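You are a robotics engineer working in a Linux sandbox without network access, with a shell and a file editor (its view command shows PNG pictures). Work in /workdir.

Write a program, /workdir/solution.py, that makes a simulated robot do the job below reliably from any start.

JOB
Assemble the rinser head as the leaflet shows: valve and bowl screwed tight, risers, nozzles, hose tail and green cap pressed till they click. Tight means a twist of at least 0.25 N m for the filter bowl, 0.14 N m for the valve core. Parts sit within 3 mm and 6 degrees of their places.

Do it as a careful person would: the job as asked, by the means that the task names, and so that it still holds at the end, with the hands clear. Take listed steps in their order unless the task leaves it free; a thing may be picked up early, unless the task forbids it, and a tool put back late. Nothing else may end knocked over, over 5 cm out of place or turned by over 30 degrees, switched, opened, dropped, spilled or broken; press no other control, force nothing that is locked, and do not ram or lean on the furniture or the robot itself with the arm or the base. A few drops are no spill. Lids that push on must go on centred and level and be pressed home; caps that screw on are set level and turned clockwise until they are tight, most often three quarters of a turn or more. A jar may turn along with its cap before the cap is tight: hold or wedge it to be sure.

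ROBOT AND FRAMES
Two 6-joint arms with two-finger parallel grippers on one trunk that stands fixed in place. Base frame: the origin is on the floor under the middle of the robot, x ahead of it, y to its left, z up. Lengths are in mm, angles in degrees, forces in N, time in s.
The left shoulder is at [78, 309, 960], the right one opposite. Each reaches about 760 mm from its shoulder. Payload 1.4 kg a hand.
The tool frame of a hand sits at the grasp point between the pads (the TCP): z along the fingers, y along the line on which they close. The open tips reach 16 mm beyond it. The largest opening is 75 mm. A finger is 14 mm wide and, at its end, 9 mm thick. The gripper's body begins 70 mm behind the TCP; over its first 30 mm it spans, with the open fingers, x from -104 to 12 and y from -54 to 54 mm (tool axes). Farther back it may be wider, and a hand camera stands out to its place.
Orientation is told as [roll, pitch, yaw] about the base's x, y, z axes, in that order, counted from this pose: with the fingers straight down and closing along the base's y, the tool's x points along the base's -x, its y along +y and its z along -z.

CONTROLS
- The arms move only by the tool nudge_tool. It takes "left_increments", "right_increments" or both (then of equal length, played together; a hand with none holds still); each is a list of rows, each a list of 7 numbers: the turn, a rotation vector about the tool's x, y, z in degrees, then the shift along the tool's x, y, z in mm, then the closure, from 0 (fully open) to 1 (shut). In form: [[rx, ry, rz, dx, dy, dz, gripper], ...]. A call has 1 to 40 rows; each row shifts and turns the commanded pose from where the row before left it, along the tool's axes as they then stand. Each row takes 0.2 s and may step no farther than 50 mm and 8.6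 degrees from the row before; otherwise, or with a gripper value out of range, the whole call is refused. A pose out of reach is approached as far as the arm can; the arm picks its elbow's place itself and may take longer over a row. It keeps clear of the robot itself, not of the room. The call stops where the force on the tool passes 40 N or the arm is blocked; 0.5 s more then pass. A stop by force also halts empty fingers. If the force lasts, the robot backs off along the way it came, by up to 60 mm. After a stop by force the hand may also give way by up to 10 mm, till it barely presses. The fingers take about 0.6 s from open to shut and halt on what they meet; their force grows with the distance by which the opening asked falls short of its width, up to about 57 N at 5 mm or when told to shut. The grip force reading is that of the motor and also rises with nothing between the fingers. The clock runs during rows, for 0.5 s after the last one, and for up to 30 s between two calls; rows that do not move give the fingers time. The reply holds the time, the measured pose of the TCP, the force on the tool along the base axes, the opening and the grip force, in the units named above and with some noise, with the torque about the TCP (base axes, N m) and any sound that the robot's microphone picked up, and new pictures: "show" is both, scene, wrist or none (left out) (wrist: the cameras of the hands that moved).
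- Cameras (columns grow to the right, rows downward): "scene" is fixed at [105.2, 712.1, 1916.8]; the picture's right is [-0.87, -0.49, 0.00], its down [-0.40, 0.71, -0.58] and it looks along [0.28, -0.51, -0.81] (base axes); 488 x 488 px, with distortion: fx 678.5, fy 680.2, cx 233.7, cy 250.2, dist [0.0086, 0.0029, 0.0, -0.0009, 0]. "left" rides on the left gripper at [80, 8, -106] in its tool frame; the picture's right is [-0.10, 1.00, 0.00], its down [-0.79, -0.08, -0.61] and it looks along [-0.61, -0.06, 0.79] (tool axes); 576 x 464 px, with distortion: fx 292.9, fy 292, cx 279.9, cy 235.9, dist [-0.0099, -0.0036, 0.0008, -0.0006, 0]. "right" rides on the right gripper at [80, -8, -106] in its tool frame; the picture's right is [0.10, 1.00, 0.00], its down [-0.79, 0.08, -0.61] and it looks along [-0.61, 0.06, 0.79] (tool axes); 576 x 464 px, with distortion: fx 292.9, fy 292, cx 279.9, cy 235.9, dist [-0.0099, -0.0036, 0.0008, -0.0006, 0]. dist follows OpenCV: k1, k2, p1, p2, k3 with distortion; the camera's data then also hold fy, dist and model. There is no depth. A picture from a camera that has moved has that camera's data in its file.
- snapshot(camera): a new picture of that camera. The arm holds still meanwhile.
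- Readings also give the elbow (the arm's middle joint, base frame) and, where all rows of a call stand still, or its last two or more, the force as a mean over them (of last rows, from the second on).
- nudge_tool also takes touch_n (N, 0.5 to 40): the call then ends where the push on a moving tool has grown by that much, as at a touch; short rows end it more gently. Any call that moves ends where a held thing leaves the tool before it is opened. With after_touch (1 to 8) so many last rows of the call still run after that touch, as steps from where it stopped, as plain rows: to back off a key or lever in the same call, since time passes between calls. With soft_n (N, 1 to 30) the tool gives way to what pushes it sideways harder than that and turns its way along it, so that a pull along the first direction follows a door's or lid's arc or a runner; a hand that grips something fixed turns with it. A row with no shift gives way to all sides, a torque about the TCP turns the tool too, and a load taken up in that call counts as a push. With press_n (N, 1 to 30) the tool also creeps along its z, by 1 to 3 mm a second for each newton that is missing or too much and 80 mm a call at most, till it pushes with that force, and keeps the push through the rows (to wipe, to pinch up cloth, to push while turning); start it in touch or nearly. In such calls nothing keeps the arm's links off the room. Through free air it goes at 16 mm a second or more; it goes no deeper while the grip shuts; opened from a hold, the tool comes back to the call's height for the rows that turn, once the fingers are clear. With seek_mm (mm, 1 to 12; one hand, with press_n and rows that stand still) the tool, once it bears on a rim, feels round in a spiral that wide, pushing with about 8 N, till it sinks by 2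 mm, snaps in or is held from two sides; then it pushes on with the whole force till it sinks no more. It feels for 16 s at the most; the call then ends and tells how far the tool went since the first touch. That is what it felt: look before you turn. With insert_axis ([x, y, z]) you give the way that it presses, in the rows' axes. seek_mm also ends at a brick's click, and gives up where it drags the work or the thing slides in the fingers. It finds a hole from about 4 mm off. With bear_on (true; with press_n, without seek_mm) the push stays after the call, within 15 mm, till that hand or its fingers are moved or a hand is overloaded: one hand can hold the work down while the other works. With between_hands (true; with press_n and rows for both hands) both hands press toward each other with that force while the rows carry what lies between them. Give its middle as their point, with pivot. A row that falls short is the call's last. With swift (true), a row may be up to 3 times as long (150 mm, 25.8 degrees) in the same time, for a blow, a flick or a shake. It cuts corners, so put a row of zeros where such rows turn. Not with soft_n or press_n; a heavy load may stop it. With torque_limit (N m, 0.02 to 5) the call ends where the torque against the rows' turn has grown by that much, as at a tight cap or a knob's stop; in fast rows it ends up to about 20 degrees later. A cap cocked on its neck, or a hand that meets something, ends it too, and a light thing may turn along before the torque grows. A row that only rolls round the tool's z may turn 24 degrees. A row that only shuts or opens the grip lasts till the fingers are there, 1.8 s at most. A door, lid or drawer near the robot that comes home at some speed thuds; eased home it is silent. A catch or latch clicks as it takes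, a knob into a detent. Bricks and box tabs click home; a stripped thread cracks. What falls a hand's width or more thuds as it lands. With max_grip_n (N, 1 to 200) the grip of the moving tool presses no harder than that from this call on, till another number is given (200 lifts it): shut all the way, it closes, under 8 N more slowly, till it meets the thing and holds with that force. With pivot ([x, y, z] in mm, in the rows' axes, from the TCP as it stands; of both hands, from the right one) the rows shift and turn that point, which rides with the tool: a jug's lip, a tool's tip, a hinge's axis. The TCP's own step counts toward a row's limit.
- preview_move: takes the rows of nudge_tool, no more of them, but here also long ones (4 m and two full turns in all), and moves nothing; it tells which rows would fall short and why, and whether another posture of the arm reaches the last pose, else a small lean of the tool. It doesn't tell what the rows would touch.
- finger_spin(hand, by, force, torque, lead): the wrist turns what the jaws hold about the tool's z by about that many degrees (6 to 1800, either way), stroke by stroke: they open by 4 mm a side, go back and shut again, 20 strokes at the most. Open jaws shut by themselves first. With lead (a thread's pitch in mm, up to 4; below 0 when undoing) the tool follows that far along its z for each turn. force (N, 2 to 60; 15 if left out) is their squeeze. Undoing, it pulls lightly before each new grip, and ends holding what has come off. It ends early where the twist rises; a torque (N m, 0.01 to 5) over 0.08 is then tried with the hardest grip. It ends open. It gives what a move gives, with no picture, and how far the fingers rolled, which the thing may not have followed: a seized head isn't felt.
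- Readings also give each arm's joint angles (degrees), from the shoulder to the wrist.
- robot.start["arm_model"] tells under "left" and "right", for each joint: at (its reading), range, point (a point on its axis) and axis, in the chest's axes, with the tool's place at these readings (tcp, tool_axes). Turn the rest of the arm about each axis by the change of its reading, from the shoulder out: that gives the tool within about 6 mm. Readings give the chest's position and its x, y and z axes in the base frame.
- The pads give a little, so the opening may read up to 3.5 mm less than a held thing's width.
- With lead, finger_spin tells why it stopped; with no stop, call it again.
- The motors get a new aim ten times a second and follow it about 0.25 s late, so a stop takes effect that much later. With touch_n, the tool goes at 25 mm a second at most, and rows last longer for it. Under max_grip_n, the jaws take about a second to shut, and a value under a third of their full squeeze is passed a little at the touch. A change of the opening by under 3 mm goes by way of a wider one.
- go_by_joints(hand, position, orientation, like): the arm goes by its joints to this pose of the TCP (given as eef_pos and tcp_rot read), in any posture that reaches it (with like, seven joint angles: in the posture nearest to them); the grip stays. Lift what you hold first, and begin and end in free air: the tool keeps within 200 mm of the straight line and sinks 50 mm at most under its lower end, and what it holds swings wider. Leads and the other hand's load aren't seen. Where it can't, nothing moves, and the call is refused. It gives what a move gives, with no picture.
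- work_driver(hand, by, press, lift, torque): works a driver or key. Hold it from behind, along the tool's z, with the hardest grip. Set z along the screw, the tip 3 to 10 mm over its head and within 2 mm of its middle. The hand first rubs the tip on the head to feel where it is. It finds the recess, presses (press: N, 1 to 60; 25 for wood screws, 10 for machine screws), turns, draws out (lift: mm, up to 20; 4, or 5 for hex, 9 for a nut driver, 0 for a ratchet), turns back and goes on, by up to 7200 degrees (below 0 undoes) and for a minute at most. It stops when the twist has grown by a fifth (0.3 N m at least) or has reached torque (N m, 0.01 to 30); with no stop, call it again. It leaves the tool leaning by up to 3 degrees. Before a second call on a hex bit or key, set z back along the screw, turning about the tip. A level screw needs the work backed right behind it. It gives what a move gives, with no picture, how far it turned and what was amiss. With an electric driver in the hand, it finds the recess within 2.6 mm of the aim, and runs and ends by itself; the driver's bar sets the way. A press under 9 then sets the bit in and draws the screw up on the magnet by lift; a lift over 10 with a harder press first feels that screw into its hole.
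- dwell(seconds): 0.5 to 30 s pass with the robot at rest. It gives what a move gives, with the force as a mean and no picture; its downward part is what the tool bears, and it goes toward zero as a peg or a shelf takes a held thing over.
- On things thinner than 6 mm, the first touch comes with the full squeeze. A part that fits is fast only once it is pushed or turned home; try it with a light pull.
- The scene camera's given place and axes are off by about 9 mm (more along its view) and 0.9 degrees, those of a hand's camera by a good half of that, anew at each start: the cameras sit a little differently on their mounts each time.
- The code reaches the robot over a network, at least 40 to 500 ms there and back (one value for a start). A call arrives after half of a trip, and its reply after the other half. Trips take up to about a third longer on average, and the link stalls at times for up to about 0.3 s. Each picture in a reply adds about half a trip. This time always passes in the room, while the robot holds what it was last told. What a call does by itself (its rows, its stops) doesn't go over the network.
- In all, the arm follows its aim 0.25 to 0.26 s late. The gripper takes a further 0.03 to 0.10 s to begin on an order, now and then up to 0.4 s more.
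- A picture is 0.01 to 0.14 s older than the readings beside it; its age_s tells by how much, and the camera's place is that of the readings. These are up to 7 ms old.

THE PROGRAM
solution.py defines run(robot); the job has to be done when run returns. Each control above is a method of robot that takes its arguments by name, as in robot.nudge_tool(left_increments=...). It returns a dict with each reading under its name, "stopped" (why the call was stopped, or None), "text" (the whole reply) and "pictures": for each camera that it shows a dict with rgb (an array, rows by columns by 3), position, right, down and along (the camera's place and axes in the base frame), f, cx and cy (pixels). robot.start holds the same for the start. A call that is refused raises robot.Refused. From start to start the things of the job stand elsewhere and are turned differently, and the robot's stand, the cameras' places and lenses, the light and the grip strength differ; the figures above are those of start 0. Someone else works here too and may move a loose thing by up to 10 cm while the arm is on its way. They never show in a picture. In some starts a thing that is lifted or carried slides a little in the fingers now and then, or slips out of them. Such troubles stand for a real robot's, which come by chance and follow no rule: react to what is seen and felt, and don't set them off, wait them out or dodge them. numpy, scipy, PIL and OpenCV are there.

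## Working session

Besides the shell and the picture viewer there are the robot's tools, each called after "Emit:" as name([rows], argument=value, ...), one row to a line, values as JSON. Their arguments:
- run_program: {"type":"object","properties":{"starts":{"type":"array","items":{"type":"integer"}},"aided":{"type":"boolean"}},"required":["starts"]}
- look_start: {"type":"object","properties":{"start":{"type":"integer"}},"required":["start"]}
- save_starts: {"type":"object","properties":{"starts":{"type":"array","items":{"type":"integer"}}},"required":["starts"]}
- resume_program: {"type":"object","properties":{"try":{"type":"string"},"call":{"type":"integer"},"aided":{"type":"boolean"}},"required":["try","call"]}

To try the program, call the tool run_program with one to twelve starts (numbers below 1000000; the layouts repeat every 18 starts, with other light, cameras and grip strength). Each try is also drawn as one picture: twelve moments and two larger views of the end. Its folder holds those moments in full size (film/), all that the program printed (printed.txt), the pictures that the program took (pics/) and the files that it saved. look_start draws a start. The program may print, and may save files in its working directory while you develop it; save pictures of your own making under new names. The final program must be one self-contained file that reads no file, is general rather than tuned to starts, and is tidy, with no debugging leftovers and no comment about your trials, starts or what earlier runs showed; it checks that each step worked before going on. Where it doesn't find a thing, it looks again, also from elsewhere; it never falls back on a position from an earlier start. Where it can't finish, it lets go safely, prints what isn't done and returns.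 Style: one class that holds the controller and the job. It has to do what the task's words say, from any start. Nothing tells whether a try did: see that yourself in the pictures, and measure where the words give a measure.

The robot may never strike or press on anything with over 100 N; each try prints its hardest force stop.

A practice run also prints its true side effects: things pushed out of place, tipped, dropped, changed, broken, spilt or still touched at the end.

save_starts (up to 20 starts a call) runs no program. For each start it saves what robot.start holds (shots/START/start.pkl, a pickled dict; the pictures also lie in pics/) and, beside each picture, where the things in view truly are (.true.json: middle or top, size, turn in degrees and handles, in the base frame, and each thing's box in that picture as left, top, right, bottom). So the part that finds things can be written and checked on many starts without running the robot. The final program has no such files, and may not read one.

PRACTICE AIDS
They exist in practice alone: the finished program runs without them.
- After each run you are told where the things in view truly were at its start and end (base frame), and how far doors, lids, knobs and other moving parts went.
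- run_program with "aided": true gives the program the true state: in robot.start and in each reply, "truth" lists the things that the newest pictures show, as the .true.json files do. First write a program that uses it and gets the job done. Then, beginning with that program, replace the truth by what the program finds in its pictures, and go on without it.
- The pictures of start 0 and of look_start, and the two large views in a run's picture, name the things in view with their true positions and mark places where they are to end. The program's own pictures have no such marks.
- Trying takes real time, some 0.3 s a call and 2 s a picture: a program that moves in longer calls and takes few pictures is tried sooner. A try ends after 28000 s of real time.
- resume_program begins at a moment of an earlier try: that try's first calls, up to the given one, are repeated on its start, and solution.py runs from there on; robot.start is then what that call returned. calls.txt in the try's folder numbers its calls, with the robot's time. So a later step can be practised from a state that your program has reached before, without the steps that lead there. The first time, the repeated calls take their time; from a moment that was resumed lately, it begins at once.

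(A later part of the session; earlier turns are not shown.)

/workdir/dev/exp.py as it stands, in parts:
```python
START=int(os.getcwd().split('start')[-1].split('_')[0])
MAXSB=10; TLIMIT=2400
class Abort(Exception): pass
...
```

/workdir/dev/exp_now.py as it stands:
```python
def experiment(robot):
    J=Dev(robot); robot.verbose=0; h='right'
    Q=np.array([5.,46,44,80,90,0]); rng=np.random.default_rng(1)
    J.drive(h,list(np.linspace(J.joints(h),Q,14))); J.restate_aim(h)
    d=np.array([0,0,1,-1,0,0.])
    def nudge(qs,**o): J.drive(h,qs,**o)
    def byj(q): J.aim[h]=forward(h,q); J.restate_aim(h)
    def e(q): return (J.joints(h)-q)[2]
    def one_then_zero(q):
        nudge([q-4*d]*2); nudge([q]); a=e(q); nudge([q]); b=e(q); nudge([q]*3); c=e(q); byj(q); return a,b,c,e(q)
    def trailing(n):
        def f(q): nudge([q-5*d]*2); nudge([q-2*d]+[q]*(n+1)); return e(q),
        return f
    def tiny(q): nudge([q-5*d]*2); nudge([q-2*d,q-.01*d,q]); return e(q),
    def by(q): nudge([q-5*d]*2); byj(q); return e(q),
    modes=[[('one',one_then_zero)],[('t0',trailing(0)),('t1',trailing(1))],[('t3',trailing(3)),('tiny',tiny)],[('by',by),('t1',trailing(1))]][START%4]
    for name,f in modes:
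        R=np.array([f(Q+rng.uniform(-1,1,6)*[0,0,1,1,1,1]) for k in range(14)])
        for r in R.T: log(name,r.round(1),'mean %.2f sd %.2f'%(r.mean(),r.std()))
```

```bash
cd /workdir; export OMP_NUM_THREADS=1 OPENBLAS_NUM_THREADS=1; cat dev/exp_full.py; head -c 1800 dev/mock.py; echo; head -c 1200 dev/plantest.py
```

```text
def experiment(robot):
    J=begin(robot)
    try: J.assemble()
    except Setback as e: log('GAVE UP',e)
    except Abort: log('ABORT t',J.reading['time_s']); return
    J.finish(); log('END clicks',J.clicks,'left',len(J.steps_left()),'t',J.reading['time_s'])
"smoke test of motion experiments: python3 dev/mock.py (kinematic arm with deadband and tolerant IK)"
import os; os.makedirs('/tmp/mock_start3',exist_ok=True); os.chdir('/tmp/mock_start3'); open('log.txt','w')
exec(open('/workdir/dev/harness.py').read())
class Mock:
    class Refused(Exception): pass
    def __init__(s):
        s.q={h:inverse(h,PARK[h]) for h in HANDS}; s.t=dict(s.q); s.aim=dict(PARK); s.time=0; s.start=s.read()
    def read(s):
        r=dict(time_s=s.time,stopped=None,text='')
        for h in HANDS:
            T=forward(h,s.q[h]); r.update({h+'_eef_pos':T[:3,3],h+'_tcp_rot':Rotation.from_matrix(T[:3,:3]@FINGERS_DOWN).as_euler('xyz',degrees=True),h+'_ft_force':np.zeros(3),h+'_wrist_torque':np.zeros(3),h+'_finger_gap':30,h+'_finger_force':0,h+'_joint angles':np.insert(s.q[h],2,0)})
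        return r
    def go_by_joints(s,hand,position,orientation,like):
        h=hand; s.aim[h]=frame(position,Rotation.from_euler('xyz',orientation,degrees=True).as_matrix()@FINGERS_DOWN); s.t[h]=inverse(h,s.aim[h])
        s.q[h]=np.clip(s.q[h],s.t[h]-JOINT_LAG*1.1,s.t[h]+JOINT_LAG*.9); return s.read()
    def nudge_tool(s,**k):
        for h in HANDS:
            for row in k.get(h+'_increments',[]):
                assert norm(row[:3])<=8.6 and norm(row[3:6])<=50
                st=np.roll(row[:6],3)
                for f in (.5,1):
                    A=s.aim[h]@twist(st*f)
                    for _ in range(30):
                        e,Jm=slopes_of(lambda c:untwist(inv(A)@forward(h,s.t[h]+c))*np.r_[[1e-3]*3,[np.pi/180]*3],6); Jm=Jm*180/np.pi
                        if norm(e[:3])<1e-3 and norm(e[3:])<.008: break
                        s.t[h]=s.t[h]-np.degrees(Jm.T@np.linalg.solve(Jm@Jm.T+.01*np.eye(6),e))
                    s.q[h]=np.clip(s.q[h],s.t[h]-JOINT_LA
exec(open('/workdir/dev/boot.py').read())
def truth_pose(t):
    k=t['kind']
    if t['tilt']<1: return upright(t)
    R=turn(Z*t['yaw'])@turn(Y*t['tilt']); return frame(t['centre'])@R@shift(z=-HEIGHT[k]/2)
def seats(M): return [(t.kind,M@frame(t.place+Z*t.slack)) for t in LEAFLET]
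def desc(T): return f"{round(np.degrees(np.arccos(-T[2,2]*.999999))*np.sign(T[2,0]))}"+(f"/{np.degrees(np.arcsin(abs(T[2,1]))):.0f}" if abs(T[2,1])>.05 else '')
def one(s):
    J,V,T=pickle.load(open(f'/workdir/cache/{s}.pkl','rb')); t0=time.time(); out=''; J.fix=dict.fromkeys(HANDS,np.eye(4)); J.spoilt={h:[] for h in HANDS}
    J.parts=[Record(kind=t['kind'],pose=truth_pose(t),seat=None) for t in T if t['kind'] in PARTS]
    for p in J.parts:
        if abs(p.pose[2,2]-1)>1e-4: p.pose=J.rested(p.kind,p.pose)
    for st in LEAFLET:
        out+=f' {st.kind[:1] if st.kind in ("riser","nozzle") else st.kind[:3]}:'
        for n in range(10):
            try: m=J.next_move(st)
            except Setback: out+='FAIL'; m=Record(part=[p for p in J.loose() if p.kind==st.kind][0]); break
            out+=(f'({m.part.kind})' if m.part.kind!=st.kind else '' if any(g is m.grasp for g in GRASPS[st.kind]) else '(any)
```

```bash
cd /workdir; export OMP_NUM_THREADS=1 OPENBLAS_NUM_THREADS=1; tail -12 dev/plantest.py | cut -c1-220; time python3 dev/plantest.py $(seq 0 17) 2>&1 | cut -c1-420
```

```text
    for p in J.parts:
        if abs(p.pose[2,2]-1)>1e-4: p.pose=J.rested(p.kind,p.pose)
    for st in LEAFLET:
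        out+=f' {st.kind[:1] if st.kind in ("riser","nozzle") else st.kind[:3]}:'
        for n in range(10):
            try: m=J.next_move(st)
            except Setback: out+='FAIL'; m=Record(part=[p for p in J.loose() if p.kind==st.kind][0]); break
            out+=(f'({m.part.kind})' if m.part.kind!=st.kind else '' if any(g is m.grasp for g in GRASPS[st.kind]) else '(any)')+f"{m.hand[0].upper()}{desc(m.pick)}"+(f">{desc(m.place@m.grasp.pose)}" if abs((m.place@m.gr
            if m.final: break
        m.part.pose=J.landmarks['manifold'].pose@frame(st.place); m.part.seat=st.place
    print(s,f'{time.time()-t0:.0f}s',out,flush=True)
if __name__=='__main__': pmap(one,[int(a) for a in sys.argv[1:]] or range(18))
0 16s  r:R0 r:L-23,R0 bar:L0^,R-7/7 n:R0 n:R0 n:R-15 n:L-23,R0 sea:L0^,R0 car:L-8,R0 bow:R-38,R0 cor:L-30,R0 cap:L-38,R-8 tai:L-8,R-15
1 23s  r:L-15,R0 r:L-30,R0 bar:L-9/7,R0 n:L-15,R0 n:L-15,R0 n:L-15[47],R-45^,L0,R0 n:(cartridge)L-30,L-38,R-8 sea:L0^,R-23 car:R-15 bow:L-30,R8 cor:L-38,R0 cap:R8 tai:R-8
3 14s  r:R-38,R0 r:L0,R0 bar:L0/21>0^,R-10 n:R0 n:L-8,R-8 n:L-15,R-8 n:L-8,R-8 sea:L-15^,R0 car:R8 bow:L-30,R0 cor:R0 cap:R0 tai:R-30,R-8
2 26s  r:L0,R8 r:L-8[48],R-30>60^,L-15,R0 bar:L0/21>0,L-20^,R-10 n:R15 n:R0 n:R0 n:L8,R0 sea:L8 car:L8 bow:L-38,R0 cor:L-19>-10/10[46],L-39/10>53^,R-23 cap:L-15,R-15 tai:L-30,R-23
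4 12s  r:R0 r:L-8,R0 bar:L-12/7^,R-7/7 n:R0 n:L-30,R-8 n:L-8,R-8 n:L-8,R-8 sea:L-8^,R0 car:R0 bow:R-30,R0 cor:R-23 cap:R8 tai:R0
5 24s  r:R8 r:L-38,R15 bar:L0/7^,R-10 n:R0 n:L-8^,R15 n:L-23,R0 n:L-8[68],R-15[54],L-45^[42],R8 sea:L0^,R0 car:L-15,R-15 bow:L-42/11>-45,R8 cor:L-8,R-8 cap:L-15,R0 tai:R-30,R0
6 20s  r:R0 r:L-45,R0 bar:L-21/7^,R7/7 n:R0 n:R0 n:R-30,R0 n:L-12/10[67],R-15[52],R-45^,R0 sea:L0^,R0 car:L-30,R0 bow:L-23,R0 cor:R8 cap:R8 tai:L-30,R-8
8 14s  r:R-45,R-23 r:L-38,R0 bar:L-12/7^,R-10 n:R23 n:R-15 n:L-15,R-15 n:L-23,R-8 sea:R8 car:L8,R0 bow:R0 cor:R-38,R0 cap:R0 tai:R-23
7 25s  r:R-30,R8 r:L-15[40],R-30>60^,R8 bar:L-20,R-7/7 n:R-23 n:R-23 n:L0,R8 n:R-45^,R8 sea:R0 car:R-38,R0 bow:R1^,R30>-60,R0 cor:R0 cap:L-30,R0 tai:R0
9 19s  r:L-30,R0 r:L30>-60,R0 bar:L-10,R0 n:L0,R0 n:L0,R0 n:L-8,R0 n:L-30,R0 sea:L-8^,R-23 car:L-38,R0 bow:L-23,R0 cor:R-15 cap:L0,R-15 tai:L-38,R-23
11 19s  r:L-30,R8 r:L0 bar:L-20 n:R0 n:L0 n:L15 n:(any)L-30,R-48>-18/10[76],L-23[57],L-45^,L0 sea:L0 car:R-38,L0 bow:R-38,L8 cor:L-30 cap:R8 tai:L0,R8
10 39s  r:L-15,R0 r:L-30,R-8 bar:L-9/7^,R-10 n:L-15,R-8 n:L-45^,R0 n:L-30,R-8 n:R-45^[110],L45[95],R-8[63],L-15[51],L-45^,R0 sea:L-8^,R8 car:L-15^,R-38>53^,R8 bow:R-38/10^[42],L-53/10>38,R8 cor:R-8 cap:L-15,R-8 tai:L-15,R-8
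13 14s  r:R8 r:L-38,R8 bar:L0^,R-12/7 n:L8 n:L0,R-23 n:L-23,R-15 n:L-15,R-15 sea:L0^,R-15 car:R-45,R-15 bow:L-30,R8 cor:L-30,R0 cap:R-8 tai:L-8,R0
14 25s  r:L-15,R-23 r:L0,R0 bar:L0^,R-20 n:L0^[40],R30 n:L-8,R-15 n:L-23,R15 n:R-40>-10[79],L-15[57],L-45^[42],R8 sea:L-8^,R0 car:R0 bow:R0 cor:L-30,R-8 cap:L-30,R0 tai:R-15
12 52s  r:R-23 r:L-8,R-8 bar:L-33/14>-30^,R-10 n:R23 n:L-8,R8 n:L0,R8 n:(any)L0,(cartridge)L0,L14/8>-23,L-45^,R0 sea:L-23 car:L-15,R0 bow:L-15,R0 cor:L0,R-23 cap:L-8,R-23 tai:L0[62],R-38>53^[50],R-30
16 15s  r:L-30,R0 r:L-30,R0 bar:L-21/7,R12/7 n:R0 n:R-23 n:R-30^,R0 n:L-15,R8 sea:L-15^,R0 car:R0 bow:L-45,R8 cor:R-30,R0 cap:L-45,R0 tai:L-23,R-8
17 17s  r:R-23 r:L-38,R0 bar:L0^,R-12/7 n:R15 n:R-8 n:L0,R0 n:L0,R0 sea:L0^,R-15 car:L-31/10>60^,R8 bow:L-30,R0 cor:L-23,R-8 cap:R-23 tai:R-23
15 53s  r:L-15,R-8 r:L-30,R-8 bar:R30/28>10 n:L0,R-23 n:L-45^,R8 n:(seal)L0^,(cap)L-30,L-18[44],L38>-53,R8 n:L-26>8[43],L38>-53,R8 sea:R-15 car:L-15,R-15 bow:L-22^,L-53>38,R-15 cor:L-15,R0 cap:L-30,R-15 tai:L-15,R0
real	3m47.673s
user	6m35.462s
sys	0m23.601s
```

```bash
cd /workdir; cp dev/exp_full.py dev/exp_now.py; sed -i 's/^MAXSB=10; TLIMIT=2400/MAXSB=10; TLIMIT=2300/' dev/exp.py; sed -i "s/def set_gap(s,hand,gap)/def set_gap(s,hand,gap,**o)/" dev/exp.py; python3 dev/lint.py | tail -5
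```

```text
unused globals []
undefined attrs set() unused {'work'}
long [(219, 122), (294, 122), (555, 122), (855, 121), (1224, 122), (1358, 121), (1395, 121), (1473, 131), (1475, 124), (1572, 121), (1897, 122)] lines 2323
```

Emit:
run_program(starts=[18,19,20,21,22,23,24,25,26,27,28,29], aided=true)

```text
start 18: the program ran to its end; ended at 1940 s after 1120 calls; force stops 0; side effects: none; picture: runs/032_start18/film.png
truly, at the start (base frame, mm): rinser manifold middle [489.0, -247.0, 760.0], turned 141.0 degrees; bowl seal middle [490.0, 140.0, 759.0], turned -90.0 degrees; filter cartridge middle [517.0, 373.0, 770.0], turned 96.0 degrees; spray bar middle [560.0, 182.0, 762.0], turned -90.0 degrees; filter bowl middle [645.0, -52.0, 772.0], turned 45.0 degrees; hose tail middle [454.0, 352.0, 763.0], turned 88.0 degrees; valve core middle [564.0, 11.0, 769.0], turned 35.0 degrees; valve cap middle [648.0, 102.0, 750.0], turned 176.0 degrees; riser pipe middle [566.0, 58.0, 779.0], turned -80.0 degrees; riser pipe middle [442.0, -35.0, 770.0], turned -158.0 degrees; spray nozzle middle [441.0, 73.0, 762.0], turned -9.0 degrees; spray nozzle middle [613.0, 185.0, 753.0], turned -125.0 degrees; spray nozzle middle [473.0, -81.0, 753.0], turned -157.0 degrees; spray nozzle middle [380.0, -82.0, 753.0], turned -130.0 degrees; rinser parts board middle [490.0, 140.0, 753.0], turned -90.0 degrees
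truly, at the end (base frame, mm): rinser manifold middle [489.0, -246.0, 760.0], turned 141.0 degrees; bowl seal middle [458.0, -176.0, 766.0], turned 141.0 degrees; filter cartridge middle [458.0, -177.0, 794.0], turned 85.0 degrees; spray bar middle [460.0, -282.0, 813.0], turned -39.0 degrees; filter bowl middle [459.0, -176.0, 800.0], turned 7.0 degrees; hose tail middle [581.0, -276.0, 776.0], turned -52.0 degrees; valve core middle [529.0, -233.0, 776.0], turned -96.0 degrees; valve cap middle [529.0, -233.0, 798.0], turned 175.0 degrees; riser pipe middle [414.0, -244.0, 782.0], turned -79.0 degrees; spray nozzle middle [402.0, -234.0, 831.0], turned -1.0 degrees; spray nozzle middle [441.0, -266.0, 831.0], turned -137.0 degrees; spray nozzle middle [479.0, -298.0, 831.0], turned 175.0 degrees; spray nozzle middle [518.0, -329.0, 831.0], turned 169.0 degrees

start 19: the program ran to its end; ended at 2328 s after 1292 calls; force stops 0; side effects: none; picture: runs/032_start19/film.png
truly, at the start (base frame, mm): rinser manifold middle [510.0, -194.0, 760.0], turned 88.0 degrees; bowl seal middle [490.0, 240.0, 759.0], turned -90.0 degrees; filter cartridge middle [592.0, 138.0, 779.0], turned 121.0 degrees; spray bar middle [547.0, 400.0, 761.0], turned -75.0 degrees; filter bowl middle [551.0, 14.0, 772.0], turned 75.0 degrees; hose tail middle [381.0, -108.0, 763.0], turned 23.0 degrees; valve core middle [624.0, 46.0, 760.0], turned 124.0 degrees; valve cap middle [451.0, 70.0, 750.0], turned 125.0 degrees; riser pipe middle [450.0, 336.0, 779.0], turned 5.0 degrees; riser pipe middle [629.0, 217.0, 770.0], turned -128.0 degrees; spray nozzle middle [482.0, 405.0, 753.0], turned -110.0 degrees; spray nozzle middle [642.0, 99.0, 753.0],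 turned -89.0 degrees; spray nozzle middle [486.0, 196.0, 762.0], turned -46.0 degrees; spray nozzle middle [361.0, 200.0, 749.0], turned 81.0 degrees; rinser parts board middle [490.0, 240.0, 753.0], turned -90.0 degrees
truly, at the end (base frame, mm): rinser manifold middle [511.0, -193.0, 760.0], turned 88.0 degrees; bowl seal middle [549.0, -126.0, 766.0], turned -149.0 degrees; filter cartridge middle [548.0, -126.0, 794.0], turned -101.0 degrees; spray bar middle [465.0, -191.0, 813.0], turned 88.0 degrees; filter bowl middle [549.0, -126.0, 800.0], turned -139.0 degrees; hose tail middle [381.0, -108.0, 763.0], turned 23.0 degrees; valve core middle [545.0, -216.0, 776.0], turned -16.0 degrees; valve cap middle [451.0, 70.0, 750.0], turned 125.0 degrees; riser pipe middle [462.0, -251.0, 782.0], turned 165.0 degrees; riser pipe middle [468.0, -131.0, 782.0], turned 152.0 degrees; spray nozzle middle [468.0, -116.0, 831.0], turned 92.0 degrees; spray nozzle middle [466.0, -166.0, 831.0], turned 10.0 degrees; spray nozzle middle [464.0, -216.0, 831.0], turned -114.0 degrees; rinser parts board middle [494.0, 244.0, 753.0], turned -90.0 degrees; leaflet middle [784.0, 132.0, 873.0], turned -85.0 degrees

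start 20: the program ran to its end; ended at 1780 s after 1028 calls; force stops 0; side effects: none; picture: runs/032_start20/film.png
truly, at the start (base frame, mm): rinser manifold middle [503.0, -102.0, 760.0], turned -174.0 degrees; bowl seal middle [490.0, 240.0, 759.0], turned -90.0 degrees; filter cartridge middle [571.0, 313.0, 779.0], turned 156.0 degrees; spray bar middle [644.0, 336.0, 753.0], turned -95.0 degrees; filter bowl middle [641.0, 103.0, 772.0], turned 60.0 degrees; hose tail middle [586.0, 39.0, 763.0], turned -155.0 degrees; valve core middle [541.0, 482.0, 753.0], turned -2.0 degrees; valve cap middle [512.0, 68.0, 750.0], turned -106.0 degrees; riser pipe middle [370.0, 197.0, 770.0], turned 117.0 degrees; riser pipe middle [455.0, 430.0, 748.0], turned 3.0 degrees; spray nozzle middle [447.0, 208.0, 762.0], turned 174.0 degrees; spray nozzle middle [370.0, 113.0, 753.0], turned -114.0 degrees; spray nozzle middle [462.0, 28.0, 753.0], turned -54.0 degrees; spray nozzle middle [383.0, 70.0, 753.0], turned 107.0 degrees; rinser parts board middle [490.0, 240.0, 753.0], turned -90.0 degrees
truly, at the end (base frame, mm): rinser manifold middle [502.0, -103.0, 760.0], turned -173.0 degrees; bowl seal middle [430.0, -75.0, 766.0], turned 31.0 degrees; filter cartridge middle [430.0, -76.0, 794.0], turned -114.0 degrees; spray bar middle [507.0, -149.0, 813.0], turned -174.0 degrees; filter bowl middle [430.0, -76.0, 800.0], turned -140.0 degrees; hose tail middle [587.0, -58.0, 776.0], turned 157.0 degrees; valve core middle [520.0, -66.0, 776.0], turned 150.0 degrees; valve cap middle [520.0, -66.0, 798.0], turned -94.0 degrees; riser pipe middle [567.0, -142.0, 782.0], turned 173.0 degrees; riser pipe middle [448.0, -155.0, 782.0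], turned 154.0 degrees; spray nozzle middle [482.0, -152.0, 831.0], turned 51.0 degrees; spray nozzle middle [432.0, -157.0, 831.0], turned 154.0 degrees; spray nozzle middle [532.0, -146.0, 831.0], turned -73.0 degrees; spray nozzle middle [582.0, -141.0, 831.0], turned 66.0 degrees; rinser parts board middle [490.0, 240.0, 753.0], turned -90.0 degrees

start 21: the program ran to its end; ended at 1983 s after 983 calls; force stops 0; side effects: none; picture: runs/032_start21/film.png
truly, at the start (base frame, mm): rinser manifold middle [432.0, -364.0, 760.0], turned -101.0 degrees; bowl seal middle [490.0, 90.0, 759.0], turned -90.0 degrees; filter cartridge middle [587.0, -228.0, 770.0], turned -119.0 degrees; spray bar middle [664.0, 156.0, 753.0], turned 88.0 degrees; filter bowl middle [564.0, 49.0, 781.0], turned -113.0 degrees; hose tail middle [607.0, -83.0, 763.0], turned -56.0 degrees; valve core middle [399.0, -79.0, 760.0], turned -143.0 degrees; valve cap middle [439.0, -152.0, 750.0], turned -104.0 degrees; riser pipe middle [496.0, 288.0, 770.0], turned 14.0 degrees; riser pipe middle [626.0, -30.0, 770.0], turned 156.0 degrees; spray nozzle middle [415.0, 305.0, 753.0], turned -73.0 degrees; spray nozzle middle [475.0, -78.0, 753.0], turned -114.0 degrees; spray nozzle middle [407.0, 263.0, 753.0], turned 14.0 degrees; spray nozzle middle [533.0, 172.0, 762.0], turned -5.0 degrees; rinser parts board middle [490.0, 90.0, 753.0], turned -90.0 degrees
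truly, at the end (base frame, mm): rinser manifold middle [432.0, -364.0, 760.0], turned -101.0 degrees; bowl seal middle [384.0, -424.0, 766.0], turned -54.0 degrees; filter cartridge middle [383.0, -423.0, 794.0], turned 41.0 degrees; spray bar middle [476.0, -373.0, 813.0], turned -101.0 degrees; filter bowl middle [384.0, -423.0, 800.0], turned -125.0 degrees; hose tail middle [415.0, -268.0, 776.0], turned -158.0 degrees; valve core middle [402.0, -335.0, 776.0], turned 26.0 degrees; valve cap middle [402.0, -335.0, 798.0], turned -53.0 degrees; riser pipe middle [465.0, -432.0, 782.0], turned -76.0 degrees; riser pipe middle [489.0, -314.0, 782.0], turned 157.0 degrees; spray nozzle middle [471.0, -397.0, 831.0], turned -27.0 degrees; spray nozzle middle [491.0, -299.0, 831.0], turned 166.0 degrees; spray nozzle middle [461.0, -446.0, 831.0], turned -66.0 degrees; spray nozzle middle [481.0, -348.0, 831.0], turned 16.0 degrees

start 22: the program ran to its end; ended at 1990 s after 992 calls; force stops 0; side effects: none; picture: runs/032_start22/film.png
truly, at the start (base frame, mm): rinser manifold middle [496.0, -275.0, 760.0], turned -92.0 degrees; bowl seal middle [490.0, 90.0, 759.0], turned -90.0 degrees; filter cartridge middle [469.0, -84.0, 770.0], turned -96.0 degrees; spray bar middle [560.0, 132.0, 762.0], turned -90.0 degrees; filter bowl middle [579.0, -20.0, 781.0], turned -145.0 degrees; hose tail middle [380.0, -210.0, 763.0], turned 102.0 degrees; valve core middle [609.0, -178.0, 760.0], turned 126.0 degrees; valve cap middle [507.0, -25.0, 759.0], turned 172.0 degrees; riser pipe middle [372.0, -41.0, 770.0], turned 176.0 degrees; riser pipe middle [471.0, 301.0, 770.0], turned 100.0 degrees; spray nozzle middle [522.0, 221.0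, 762.0], turned 124.0 degrees; spray nozzle middle [605.0, 81.0, 753.0], turned 69.0 degrees; spray nozzle middle [444.0, -10.0, 762.0], turned -29.0 degrees; spray nozzle middle [473.0, 265.0, 753.0], turned -172.0 degrees; rinser parts board middle [490.0, 90.0, 753.0], turned -90.0 degrees
truly, at the end (base frame, mm): rinser manifold middle [496.0, -275.0, 760.0], turned -93.0 degrees; bowl seal middle [458.0, -341.0, 766.0], turned 26.0 degrees; filter cartridge middle [458.0, -341.0, 794.0], turned -137.0 degrees; spray bar middle [542.0, -277.0, 813.0], turned -92.0 degrees; filter bowl middle [458.0, -341.0, 800.0], turned 57.0 degrees; hose tail middle [465.0, -183.0, 776.0], turned 154.0 degrees; valve core middle [462.0, -251.0, 776.0], turned -143.0 degrees; valve cap middle [462.0, -251.0, 798.0], turned -29.0 degrees; riser pipe middle [545.0, -217.0, 782.0], turned 53.0 degrees; riser pipe middle [539.0, -337.0, 782.0], turned 10.0 degrees; spray nozzle middle [543.0, -252.0, 831.0], turned 113.0 degrees; spray nozzle middle [539.0, -352.0, 831.0], turned 89.0 degrees; spray nozzle middle [545.0, -202.0, 831.0], turned -98.0 degrees; spray nozzle middle [541.0, -302.0, 831.0], turned -112.0 degrees

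start 23: the program ran to its end; ended at 2437 s after 1330 calls; force stops 0; side effects: none; picture: runs/032_start23/film.png
truly, at the start (base frame, mm): rinser manifold middle [530.0, -190.0, 760.0], turned -13.0 degrees; bowl seal middle [490.0, 140.0, 759.0], turned -90.0 degrees; filter cartridge middle [500.0, 384.0, 770.0], turned -148.0 degrees; spray bar middle [560.0, 182.0, 762.0], turned -90.0 degrees; filter bowl middle [622.0, 7.0, 776.0], turned 66.0 degrees; hose tail middle [613.0, -60.0, 763.0], turned -126.0 degrees; valve core middle [453.0, 195.0, 769.0], turned 167.0 degrees; valve cap middle [399.0, 313.0, 750.0], turned -177.0 degrees; riser pipe middle [649.0, 154.0, 770.0], turned -44.0 degrees; riser pipe middle [526.0, -40.0, 770.0], turned 142.0 degrees; spray nozzle middle [580.0, 308.0, 753.0], turned -6.0 degrees; spray nozzle middle [455.0, 316.0, 749.0], turned 0.0 degrees; spray nozzle middle [458.0, -6.0, 762.0], turned -51.0 degrees; spray nozzle middle [518.0, 320.0, 753.0], turned -170.0 degrees; rinser parts board middle [490.0, 140.0, 753.0], turned -90.0 degrees
truly, at the end (base frame, mm): rinser manifold middle [531.0, -191.0, 760.0], turned -12.0 degrees; bowl seal middle [589.0, -241.0, 766.0], turned 26.0 degrees; filter cartridge middle [589.0, -240.0, 794.0], turned 145.0 degrees; spray bar middle [540.0, -146.0, 813.0], turned 168.0 degrees; filter bowl middle [590.0, -240.0, 800.0], turned 88.0 degrees; hose tail middle [613.0, -60.0, 763.0], turned -126.0 degrees; valve core middle [502.0, -221.0, 776.0], turned -122.0 degrees; valve cap middle [399.0, 313.0, 750.0], turned -177.0 degrees; riser pipe middle [599.0, -159.0, 782.0], turned -56.0 degrees; riser pipe middle [482.0, -133.0, 782.0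], turned -166.0 degrees; spray nozzle middle [613.0, -162.0, 831.0], turned -47.0 degrees; spray nozzle middle [565.0, -151.0, 831.0], turned -64.0 degrees; spray nozzle middle [516.0, -141.0, 831.0], turned -87.0 degrees; spray nozzle middle [467.0, -130.0, 831.0], turned 171.0 degrees; rinser parts board middle [490.0, 140.0, 753.0], turned -90.0 degrees

start 24: the program ran to its end; ended at 1648 s after 951 calls; force stops 0; side effects: none; picture: runs/032_start24/film.png
truly, at the start (base frame, mm): rinser manifold middle [507.0, -227.0, 760.0], turned 91.0 degrees; bowl seal middle [490.0, 140.0, 759.0], turned -90.0 degrees; filter cartridge middle [628.0, 244.0, 770.0], turned 85.0 degrees; spray bar middle [571.0, 105.0, 762.0], turned 96.0 degrees; filter bowl middle [542.0, 340.0, 772.0], turned 110.0 degrees; hose tail middle [623.0, 130.0, 763.0], turned 72.0 degrees; valve core middle [395.0, -179.0, 760.0], turned 129.0 degrees; valve cap middle [494.0, 47.0, 759.0], turned -2.0 degrees; riser pipe middle [441.0, 4.0, 779.0], turned 117.0 degrees; riser pipe middle [652.0, 59.0, 770.0], turned 141.0 degrees; spray nozzle middle [394.0, -29.0, 753.0], turned -130.0 degrees; spray nozzle middle [480.0, 3.0, 762.0], turned -31.0 degrees; spray nozzle middle [612.0, -49.0, 753.0], turned -127.0 degrees; spray nozzle middle [495.0, 185.0, 758.0], turned -6.0 degrees; rinser parts board middle [490.0, 140.0, 753.0], turned -90.0 degrees
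truly, at the end (base frame, mm): rinser manifold middle [506.0, -226.0, 760.0], turned 90.0 degrees; bowl seal middle [542.0, -158.0, 766.0], turned -4.0 degrees; filter cartridge middle [541.0, -159.0, 794.0], turned 91.0 degrees; spray bar middle [460.0, -226.0, 813.0], turned 90.0 degrees; filter bowl middle [541.0, -158.0, 800.0], turned 57.0 degrees; hose tail middle [541.0, -316.0, 776.0], turned 72.0 degrees; valve core middle [541.0, -248.0, 776.0], turned 108.0 degrees; valve cap middle [541.0, -248.0, 798.0], turned 117.0 degrees; riser pipe middle [460.0, -287.0, 782.0], turned 6.0 degrees; riser pipe middle [460.0, -167.0, 782.0], turned 151.0 degrees; spray nozzle middle [460.0, -301.0, 831.0], turned -62.0 degrees; spray nozzle middle [460.0, -151.0, 831.0], turned 59.0 degrees; spray nozzle middle [460.0, -251.0, 831.0], turned -167.0 degrees; spray nozzle middle [460.0, -201.0, 831.0], turned -150.0 degrees

start 25: the program ran to its end; ended at 1948 s after 1108 calls; force stops 0; side effects: none; picture: runs/032_start25/film.png
truly, at the start (base frame, mm): rinser manifold middle [549.0, -292.0, 760.0], turned -95.0 degrees; bowl seal middle [464.0, 51.0, 759.0], turned -89.0 degrees; filter cartridge middle [644.0, -63.0, 770.0], turned 145.0 degrees; spray bar middle [557.0, 171.0, 762.0], turned 108.0 degrees; filter bowl middle [425.0, -146.0, 764.0], turned -4.0 degrees; hose tail middle [415.0, -254.0, 763.0], turned 11.0 degrees; valve core middle [390.0, -138.0, 760.0], turned -152.0 degrees; valve cap middle [562.0, 9.0, 759.0], turned 35.0 degrees; riser pipe middle [475.0, 231.0, 748.0], turned 0.0 degrees; riser pipe middle [622.0, -137.0, 770.0], turned 151.0 degrees; spray nozzle middle [370.0, 234.0, 753.0], turned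 37.0 degrees; spray nozzle middle [552.0, -57.0, 762.0], turned 82.0 degrees; spray nozzle middle [649.0, -16.0, 753.0], turned -89.0 degrees; spray nozzle middle [462.0, 114.0, 762.0], turned -171.0 degrees; rinser parts board middle [464.0, 51.0, 753.0], turned -89.0 degrees
truly, at the end (base frame, mm): rinser manifold middle [548.0, -293.0, 760.0], turned -95.0 degrees; bowl seal middle [507.0, -359.0, 766.0], turned 39.0 degrees; filter cartridge middle [507.0, -358.0, 794.0], turned -94.0 degrees; spray bar middle [594.0, -297.0, 813.0], turned 85.0 degrees; filter bowl middle [507.0, -358.0, 800.0], turned 164.0 degrees; hose tail middle [520.0, -200.0, 776.0], turned 51.0 degrees; valve core middle [515.0, -268.0, 776.0], turned 111.0 degrees; valve cap middle [515.0, -268.0, 798.0], turned 94.0 degrees; riser pipe middle [588.0, -357.0, 782.0], turned 47.0 degrees; riser pipe middle [599.0, -237.0, 782.0], turned 130.0 degrees; spray nozzle middle [596.0, -272.0, 831.0], turned -162.0 degrees; spray nozzle middle [600.0, -222.0, 831.0], turned 33.0 degrees; spray nozzle middle [591.0, -322.0, 831.0], turned -58.0 degrees; spray nozzle middle [587.0, -372.0, 831.0], turned 127.0 degrees

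start 26: the program ran to its end; ended at 2362 s after 1138 calls; force stops 0; side effects: none; picture: runs/032_start26/film.png
truly, at the start (base frame, mm): rinser manifold middle [548.0, -301.0, 760.0], turned -173.0 degrees; bowl seal middle [490.0, 40.0, 759.0], turned -90.0 degrees; filter cartridge middle [371.0, 228.0, 770.0], turned 127.0 degrees; spray bar middle [522.0, 211.0, 753.0], turned 0.0 degrees; filter bowl middle [470.0, -58.0, 781.0], turned -82.0 degrees; hose tail middle [373.0, -242.0, 763.0], turned 150.0 degrees; valve core middle [633.0, -72.0, 760.0], turned 133.0 degrees; valve cap middle [377.0, -183.0, 750.0], turned -161.0 degrees; riser pipe middle [623.0, 152.0, 770.0], turned -29.0 degrees; riser pipe middle [633.0, -21.0, 770.0], turned -54.0 degrees; spray nozzle middle [523.0, -28.0, 762.0], turned 74.0 degrees; spray nozzle middle [374.0, 6.0, 753.0], turned -51.0 degrees; spray nozzle middle [556.0, 143.0, 762.0], turned -122.0 degrees; spray nozzle middle [486.0, 146.0, 762.0], turned 154.0 degrees; rinser parts board middle [490.0, 40.0, 753.0], turned -90.0 degrees
truly, at the end (base frame, mm): rinser manifold middle [547.0, -301.0, 760.0], turned -173.0 degrees; bowl seal middle [476.0, -275.0, 766.0], turned 144.0 degrees; filter cartridge middle [475.0, -275.0, 794.0], turned 66.0 degrees; spray bar middle [552.0, -347.0, 813.0], turned -173.0 degrees; filter bowl middle [475.0, -274.0, 800.0], turned 162.0 degrees; hose tail middle [632.0, -255.0, 776.0], turned -118.0 degrees; valve core middle [565.0, -264.0, 776.0], turned -98.0 degrees; valve cap middle [565.0, -264.0, 798.0], turned -70.0 degrees; riser pipe middle [493.0, -354.0, 782.0], turned -113.0 degrees; riser pipe middle [612.0, -339.0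, 782.0], turned -165.0 degrees; spray nozzle middle [527.0, -350.0, 831.0], turned -29.0 degrees; spray nozzle middle [627.0, -338.0, 831.0], turned -88.0 degrees; spray nozzle middle [577.0, -344.0, 832.0], turned -111.0 degrees; spray nozzle middle [478.0, -356.0, 831.0], turned 161.0 degrees; plate cleaner bottle middle [970.0, -300.0, 858.0], turned -75.0 degrees; rinser parts board middle [487.0, 37.0, 753.0], turned -90.0 degrees

start 27: the program ran to its end; ended at 647 s after 294 calls; force stops 0; side effects: none; picture: runs/032_start27/film.png
truly, at the start (base frame, mm): rinser manifold middle [535.0, -195.0, 760.0], turned 119.0 degrees; bowl seal middle [490.0, 240.0, 759.0], turned -90.0 degrees; filter cartridge middle [638.0, 120.0, 770.0], turned 89.0 degrees; spray bar middle [562.0, 271.0, 762.0], turned -91.0 degrees; filter bowl middle [571.0, 95.0, 781.0], turned 28.0 degrees; hose tail middle [593.0, 9.0, 763.0], turned 86.0 degrees; valve core middle [382.0, 70.0, 760.0], turned -42.0 degrees; valve cap middle [466.0, 159.0, 759.0], turned 54.0 degrees; riser pipe middle [355.0, 379.0, 748.0], turned 90.0 degrees; riser pipe middle [651.0, 253.0, 770.0], turned -144.0 degrees; spray nozzle middle [453.0, 261.0, 762.0], turned -22.0 degrees; spray nozzle middle [645.0, 329.0, 753.0], turned 52.0 degrees; spray nozzle middle [490.0, 422.0, 753.0], turned 116.0 degrees; spray nozzle middle [419.0, 409.0, 753.0], turned -82.0 degrees; rinser parts board middle [490.0, 240.0, 753.0], turned -90.0 degrees
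truly, at the end (base frame, mm): rinser manifold middle [534.0, -198.0, 760.0], turned 118.0 degrees; bowl seal middle [490.0, 240.0, 759.0], turned -90.0 degrees; filter cartridge middle [638.0, 120.0, 770.0], turned 89.0 degrees; spray bar middle [562.0, 271.0, 762.0], turned -91.0 degrees; filter bowl middle [571.0, 95.0, 781.0], turned 28.0 degrees; hose tail middle [593.0, 9.0, 763.0], turned 86.0 degrees; valve core middle [382.0, 70.0, 760.0], turned -42.0 degrees; valve cap middle [466.0, 159.0, 759.0], turned 54.0 degrees; riser pipe middle [521.0, -272.0, 783.0], turned -156.0 degrees; riser pipe middle [651.0, 253.0, 770.0], turned -144.0 degrees; spray nozzle middle [453.0, 261.0, 762.0], turned -22.0 degrees; spray nozzle middle [645.0, 329.0, 753.0], turned 52.0 degrees; spray nozzle middle [490.0, 422.0, 753.0], turned 116.0 degrees; spray nozzle middle [419.0, 409.0, 753.0], turned -82.0 degrees; large printing plate middle [859.0, -393.0, 740.0], turned -85.0 degrees; rinser parts board middle [490.0, 240.0, 753.0], turned -90.0 degrees

start 28: the program ran to its end; ended at 2302 s after 1197 calls; force stops 0; side effects: none; picture: runs/032_start28/film.png
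truly, at the start (base frame, mm): rinser manifold middle [522.0, -254.0, 760.0], turned 55.0 degrees; bowl seal middle [490.0, 90.0, 759.0], turned -90.0 degrees; filter cartridge middle [468.0, 290.0, 755.0], turned -177.0 degrees; spray bar middle [588.0, 252.0, 761.0], turned -93.0 degrees; filter bowl middle [643.0, -87.0, 764.0], turned 15.0 degrees; hose tail middle [446.0, 175.0, 772.0], turned 57.0 degrees; valve core middle [418.0, -75.0, 760.0], turned 52.0 degrees; valve cap middle [537.0, 249.0, 750.0], turned -90.0 degrees; riser pipe middle [632.0, 240.0, 770.0], turned 158.0 degrees; riser pipe middle [523.0, 326.0, 770.0], turned 119.0 degrees; spray nozzle middle [494.0, 181.0, 762.0], turned -169.0 degrees; spray nozzle middle [638.0, -28.0, 753.0], turned -106.0 degrees; spray nozzle middle [629.0, 12.0, 753.0], turned -11.0 degrees; spray nozzle middle [615.0, 113.0, 753.0], turned -136.0 degrees; rinser parts board middle [490.0, 90.0, 753.0], turned -90.0 degrees
truly, at the end (base frame, mm): rinser manifold middle [522.0, -253.0, 760.0], turned 54.0 degrees; bowl seal middle [590.0, -219.0, 766.0], turned 26.0 degrees; filter cartridge middle [591.0, -218.0, 794.0], turned -165.0 degrees; spray bar middle [485.0, -226.0, 813.0], turned 54.0 degrees; filter bowl middle [590.0, -218.0, 800.0], turned 60.0 degrees; hose tail middle [449.0, 181.0, 772.0], turned 56.0 degrees; valve core middle [418.0, -75.0, 760.0], turned 52.0 degrees; valve cap middle [538.0, 254.0, 750.0], turned -87.0 degrees; riser pipe middle [520.0, -177.0, 782.0], turned 17.0 degrees; riser pipe middle [449.0, -274.0, 782.0], turned -33.0 degrees; spray nozzle middle [441.0, -286.0, 831.0], turned 171.0 degrees; spray nozzle middle [499.0, -206.0, 831.0], turned -160.0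 degrees; spray nozzle middle [529.0, -165.0, 831.0], turned -71.0 degrees; spray nozzle middle [470.0, -246.0, 831.0], turned -116.0 degrees; leaflet middle [799.0, -35.0, 873.0], turned -90.0 degrees; rinser parts board middle [492.0, 96.0, 753.0], turned -91.0 degrees

start 29: the program ran to its end; ended at 2078 s after 1148 calls; force stops 0; side effects: none; picture: runs/032_start29/film.png
truly, at the start (base frame, mm): rinser manifold middle [424.0, -115.0, 760.0], turned 94.0 degrees; bowl seal middle [490.0, 190.0, 759.0], turned -90.0 degrees; filter cartridge middle [597.0, -5.0, 770.0], turned 121.0 degrees; spray bar middle [560.0, 232.0, 762.0], turned -90.0 degrees; filter bowl middle [628.0, -87.0, 772.0], turned -53.0 degrees; hose tail middle [504.0, 396.0, 763.0], turned -97.0 degrees; valve core middle [630.0, 254.0, 760.0], turned 163.0 degrees; valve cap middle [467.0, 51.0, 759.0], turned -121.0 degrees; riser pipe middle [520.0, 279.0, 779.0], turned -112.0 degrees; riser pipe middle [629.0, 121.0, 770.0], turned 155.0 degrees; spray nozzle middle [399.0, 356.0, 753.0], turned 83.0 degrees; spray nozzle middle [392.0, 23.0, 751.0], turned 173.0 degrees; spray nozzle middle [441.0, 180.0, 762.0], turned 124.0 degrees; spray nozzle middle [543.0, -91.0, 753.0], turned 143.0 degrees; rinser parts board middle [490.0, 190.0, 753.0], turned -90.0 degrees
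truly, at the end (base frame, mm): rinser manifold middle [425.0, -115.0, 760.0], turned 94.0 degrees; bowl seal middle [454.0, -44.0, 766.0], turned -20.0 degrees; filter cartridge middle [455.0, -45.0, 794.0], turned -132.0 degrees; spray bar middle [379.0, -119.0, 813.0], turned -86.0 degrees; filter bowl middle [455.0, -44.0, 800.0], turned -64.0 degrees; hose tail middle [466.0, -202.0, 776.0], turned 60.0 degrees; valve core middle [461.0, -134.0, 776.0], turned -138.0 degrees; valve cap middle [461.0, -134.0, 798.0], turned -151.0 degrees; riser pipe middle [375.0, -58.0, 782.0], turned 138.0 degrees; riser pipe middle [383.0, -178.0, 782.0], turned 53.0 degrees; spray nozzle middle [380.0, -144.0, 831.0], turned 65.0 degrees; spray nozzle middle [377.0, -94.0, 831.0], turned 60.0 degrees; spray nozzle middle [373.0, -44.0, 831.0], turned 119.0 degrees; spray nozzle middle [384.0, -193.0, 831.0], turned 26.0 degrees; rinser parts board middle [496.0, 195.0, 753.0], turned -90.0 degrees
```

```bash
cd /workdir; cat dev/br.py | head -30; python3 dev/br.py 032 1100
```

```text
"usage: br.py RUNPREFIX : one-line story of each run"
import sys,glob,re
for d in sorted(glob.glob(f'/workdir/runs/{sys.argv[1]}*'),key=lambda d:int(re.findall(r'start(\d+)',d)[0])):
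    out=[]
    try: L=open(d+'/log.txt').read().split('\n')
    except OSError: continue
    for l in L:
        w=l.split()
        if not w: continue
        if w[0]=='MOVE': out.append(('' if w[3]=='final' else '~')+w[1][:3]+w[2][0].upper()+(w[w.index('>')+1] if w[3]=='final' else ''))
        elif w[0]=='TRY': out.append('+' if w[2]=='True' else '-')
        elif w[0]=='POKE': out.append('poke-'+w[1][:3])
        elif w[0]=='FOUND' and w[1]!='13': out.append('FOUND'+w[1])
        elif w[0] in('SETBACK','GAVE'): out.append('<'+l.split('|')[0][8:].replace('the ','')[:34].strip()+'>')
        elif w[0]=='stroke': out.append('s' if w[-1]=='False' else f'TIGHT{w[1]}')
        elif w[0]=='LOOKFOR': out.append('LOOK-'+w[1][:3])
        elif w[0] in('END','ABORT','cpu','Traceback'): out.append(' '.join(w[:5]))
        elif 'heard' in l: out+=[x.upper() for x in re.findall(r'pop|thud|crack',l)]
        elif 'stopped' in l: out.append('STOP')
        elif w[:2]==['##','GAP']: out.append('GAP')
        elif w[:2]==['##','track'] and w[-1]!='same': out.append(w[-1])
    print(re.findall(r'start(\d+)',d)[0]+':',re.sub(r'(s )+s',lambda m:f's*{m.group().count("s")}',' '.join(out)).replace(' +','+').replace(' -','-')[:int(sys.argv[2]) if len(sys.argv)>2 else 700])
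18: risR0+ ~risL risR0+ ~barL barR0+ POP nozR0 POP POP+ nozR0 <fingers missed nozzle> nozR0 LOST GAP <nozzle does not show where it was> LOOK-noz ~nozL nozR-8 POP+ ~nozR nozR0 POP POP+ ~nozL nozR0 POP+ poke-noz ~seaL seaR0+ ~carL carR0+ ~bowR bowR0+ s*4 TIGHT1092.0 ~corL corR0+ s*8 TIGHT1264.0 ~capL capR-8+ poke-cap ~taiL taiR-15---+ END clicks 8 left 0 cpu 211 rss 326
19: ~risL risR0+ ~risL risR0+ ~barL barR0-+ ~nozL nozR0+ ~nozL nozR0 POP POP+ ~nozL ~nozR ~nozL nozR0 LOST <nozzle does not show where it was> GAP GAP LOOK-noz ~nozL ~nozR ~nozL nozR0-+ ~carL ~nozL nozR-23+ ~seaL seaR-23 <seal sits awry in fingers> seaR-23+ carR8+ ~bowL bowR8+ s*7 TIGHT1092.0 <manifold is not where it was> ~corL corR-8+ s*5 TIGHT1268.0 GAP <a fitted part does not show> LOOK-ris LOOK-ris <a riser is nowhere to be seen> ABORT t 2327.7 cpu 344 rss 270
20: ~risL risR8+ ~risL risR0+ ~barL ~barL barR-10+ nozR15 POP POP+ nozR8 POP+ nozR0+ ~nozL nozR0+ seaL8+ carL15+ ~bowL bowR0+ s*4 TIGHT1092.0 ~corL corR-15+ s*7 TIGHT1264.0 ~capL capR-15 <manifold is not where it was> capR-15+ ~taiL taiR-23+ poke-tai <manifold is not where it was> poke-tai END clicks 8 left 0 cpu 209 rss 276
21: ~risR risR0+ ~risL risR0+ ~barL barR-10-+ nozR0 POP POP+ ~nozL nozR-8 POP+ ~nozL nozR-8 POP+ ~nozL nozR-8+ ~seaL seaR0+ carR8-+ ~bowL bowR0+ s*4 TIGHT1092.0 corR0+ s*5 TIGHT1264.0 capR0+ ~taiR taiR0+ END clicks 8 left 0 cpu 169 rss 295
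22: risR0+ ~risL risR0+ ~barL barR-10+ POP POP nozR-8 POP+ ~nozL nozR-8 POP- POP+ ~nozL nozR-8 POP+ ~nozL nozR-8 POP+ poke-noz ~seaL seaR0+ carR0+ ~bowR bowR0+ s*4 TIGHT1096.0 corR-23--+ s*6 TIGHT1292.0 capR8+ poke-cap taiR0+ END clicks 8 left 0 cpu 208 rss 292
23: risR8+ ~risL <riser slipped out of fingers> LOOK-ris ~risR ~risR OTHER ~risL GAP LOOK-noz ~risL ~risR ~risL risR15--+ ~barL barR-10 POP-- POP POP+ ~nozL nozR0 POP+ ~nozL nozR15+ ~nozL ~nozL nozR0-+ ~nozL ~nozL nozR8 POP-+ poke-noz ~seaL seaR0+ ~carL carR-15--+ ~bowL bowR8-+ s*6 TIGHT1096.0 <manifold is not where it was> ~corL corR-8----+ s*8 TIGHT1280.0 ABORT t 2437.1 cpu 269 rss 271
24: risR0+ ~risL risR0+ ~barL barR0 POP POP+ POP nozR0 POP+ nozR0 POP+ ~nozR nozR0+ ~nozL ~nozR nozR0+ ~seaL seaR0+ ~carL carR0+ ~bowL bowR0+ s*4 TIGHT1096.0 corR8+ s*5 TIGHT1264.0 capR8+ ~taiL taiR-8+ END clicks 8 left 0 cpu 209 rss 270
25: risR15+ ~risL risR8+ ~barL barR0+ nozR-23 POP POP+ nozR-23+ ~nozL nozR8 POP+ ~nozR nozR8 POP-+ poke-noz POP POP poke-ris poke-ris POP poke-noz POP POP poke-noz POP poke-noz poke-noz seaR8 <seal sits awry in fingers> seaR0--+ ~carR carR0+ ~bowR bowR0-+ s*4 TIGHT1096.0 corR8+ s*6 TIGHT1280.0 ~capL capR0+ taiR0-+ END clicks 8 left 0 cpu 190 rss 278
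26: FOUND12 ~risR risR-23--+ ~risL risR0+ ~barL barR-10 POP POP+ POP nozR23 POP+ nozR-15 LOST GAP <nozzle does not show where it was> LOOK-noz ~nozL nozR0 <right hand's fingers met something> nozR-8 POP+ ~nozL nozR-15+ ~nozR nozR0+ seaR8 <seal sits awry in fingers> seaR0+ LOOK-car ~carL carR0+ bowR0-+ s*4 TIGHT1100.0 ~corR corR0+ s*8 TIGHT1264.0 capR0+ taiR-23---+ ABORT t 2361.6 cpu 221 rss 280
27: ~risL ~risL <left hand's fingers met something> ~risL risR0+ <no grasp reaches riser> LOOK-ris LOOK-ris ~risR LOST <riser does not show where it was> LOOK-ris ~risR <fingers missed riser> ~risR LOST <riser does not show where it was> LOOK-ris LOOK-ris ~risR LOST <riser does not show where it was> LOOK-ris ~risR LOST <riser does not show where it was> LOOK-ris LOOK-ris ~risR LOST <riser does not show where it was> LOOK-ris ~risR <fingers missed riser> ~risR LOST <riser does not show where it was> ABORT t 646.9 cpu 233 rss 270
28: ~risL risR0+ ~risL risR-8+ ~barL barR-10- POP--+ ~nozL nozR-8+ ~nozL nozR0 POP POP+ ~nozL nozR-8 POP-+ ~nozL ~nozL <left hand's fingers met something> ~nozL ~nozR OTHER ~nozR ~nozL OTHER ~nozL ~nozL nozR0 OTHER nozR0-+ POP POP poke-noz ~seaL seaR8 OTHER seaR8+ ~carL OTHER ~carL ~carL OTHER ~carL carR8--+ ~bowR ~bowL bowR8 OTHER bowR8-+ s*8 TIGHT1088.0 <manifold is not where it was> ABORT t 2301.8 cpu 236 rss 270
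29: ~risL risR8+ risL0+ barL-20+ nozR0 POP+ nozL0 POP+ nozL15- POP+ ~capL ~nozR <right hand's fingers met something> ~nozR <right hand's fingers met something> ~nozR ~nozL OTHER ~nozR ~nozR OTHER ~nozR ~nozR OTHER ~nozL OTHER ~nozR nozL0+ poke-noz seaL0+ ~carR carL0+ ~bowR bowL0-+ s*4 TIGHT1092.0 ~corL corR8 OTHER corR8+ s*5 TIGHT1276.0 capL-30 <cap slipped out of fingers> LOOK-cap capL-30+ ~taiL taiR8+ END clicks 8 left 0 cpu 243 rss 270
```

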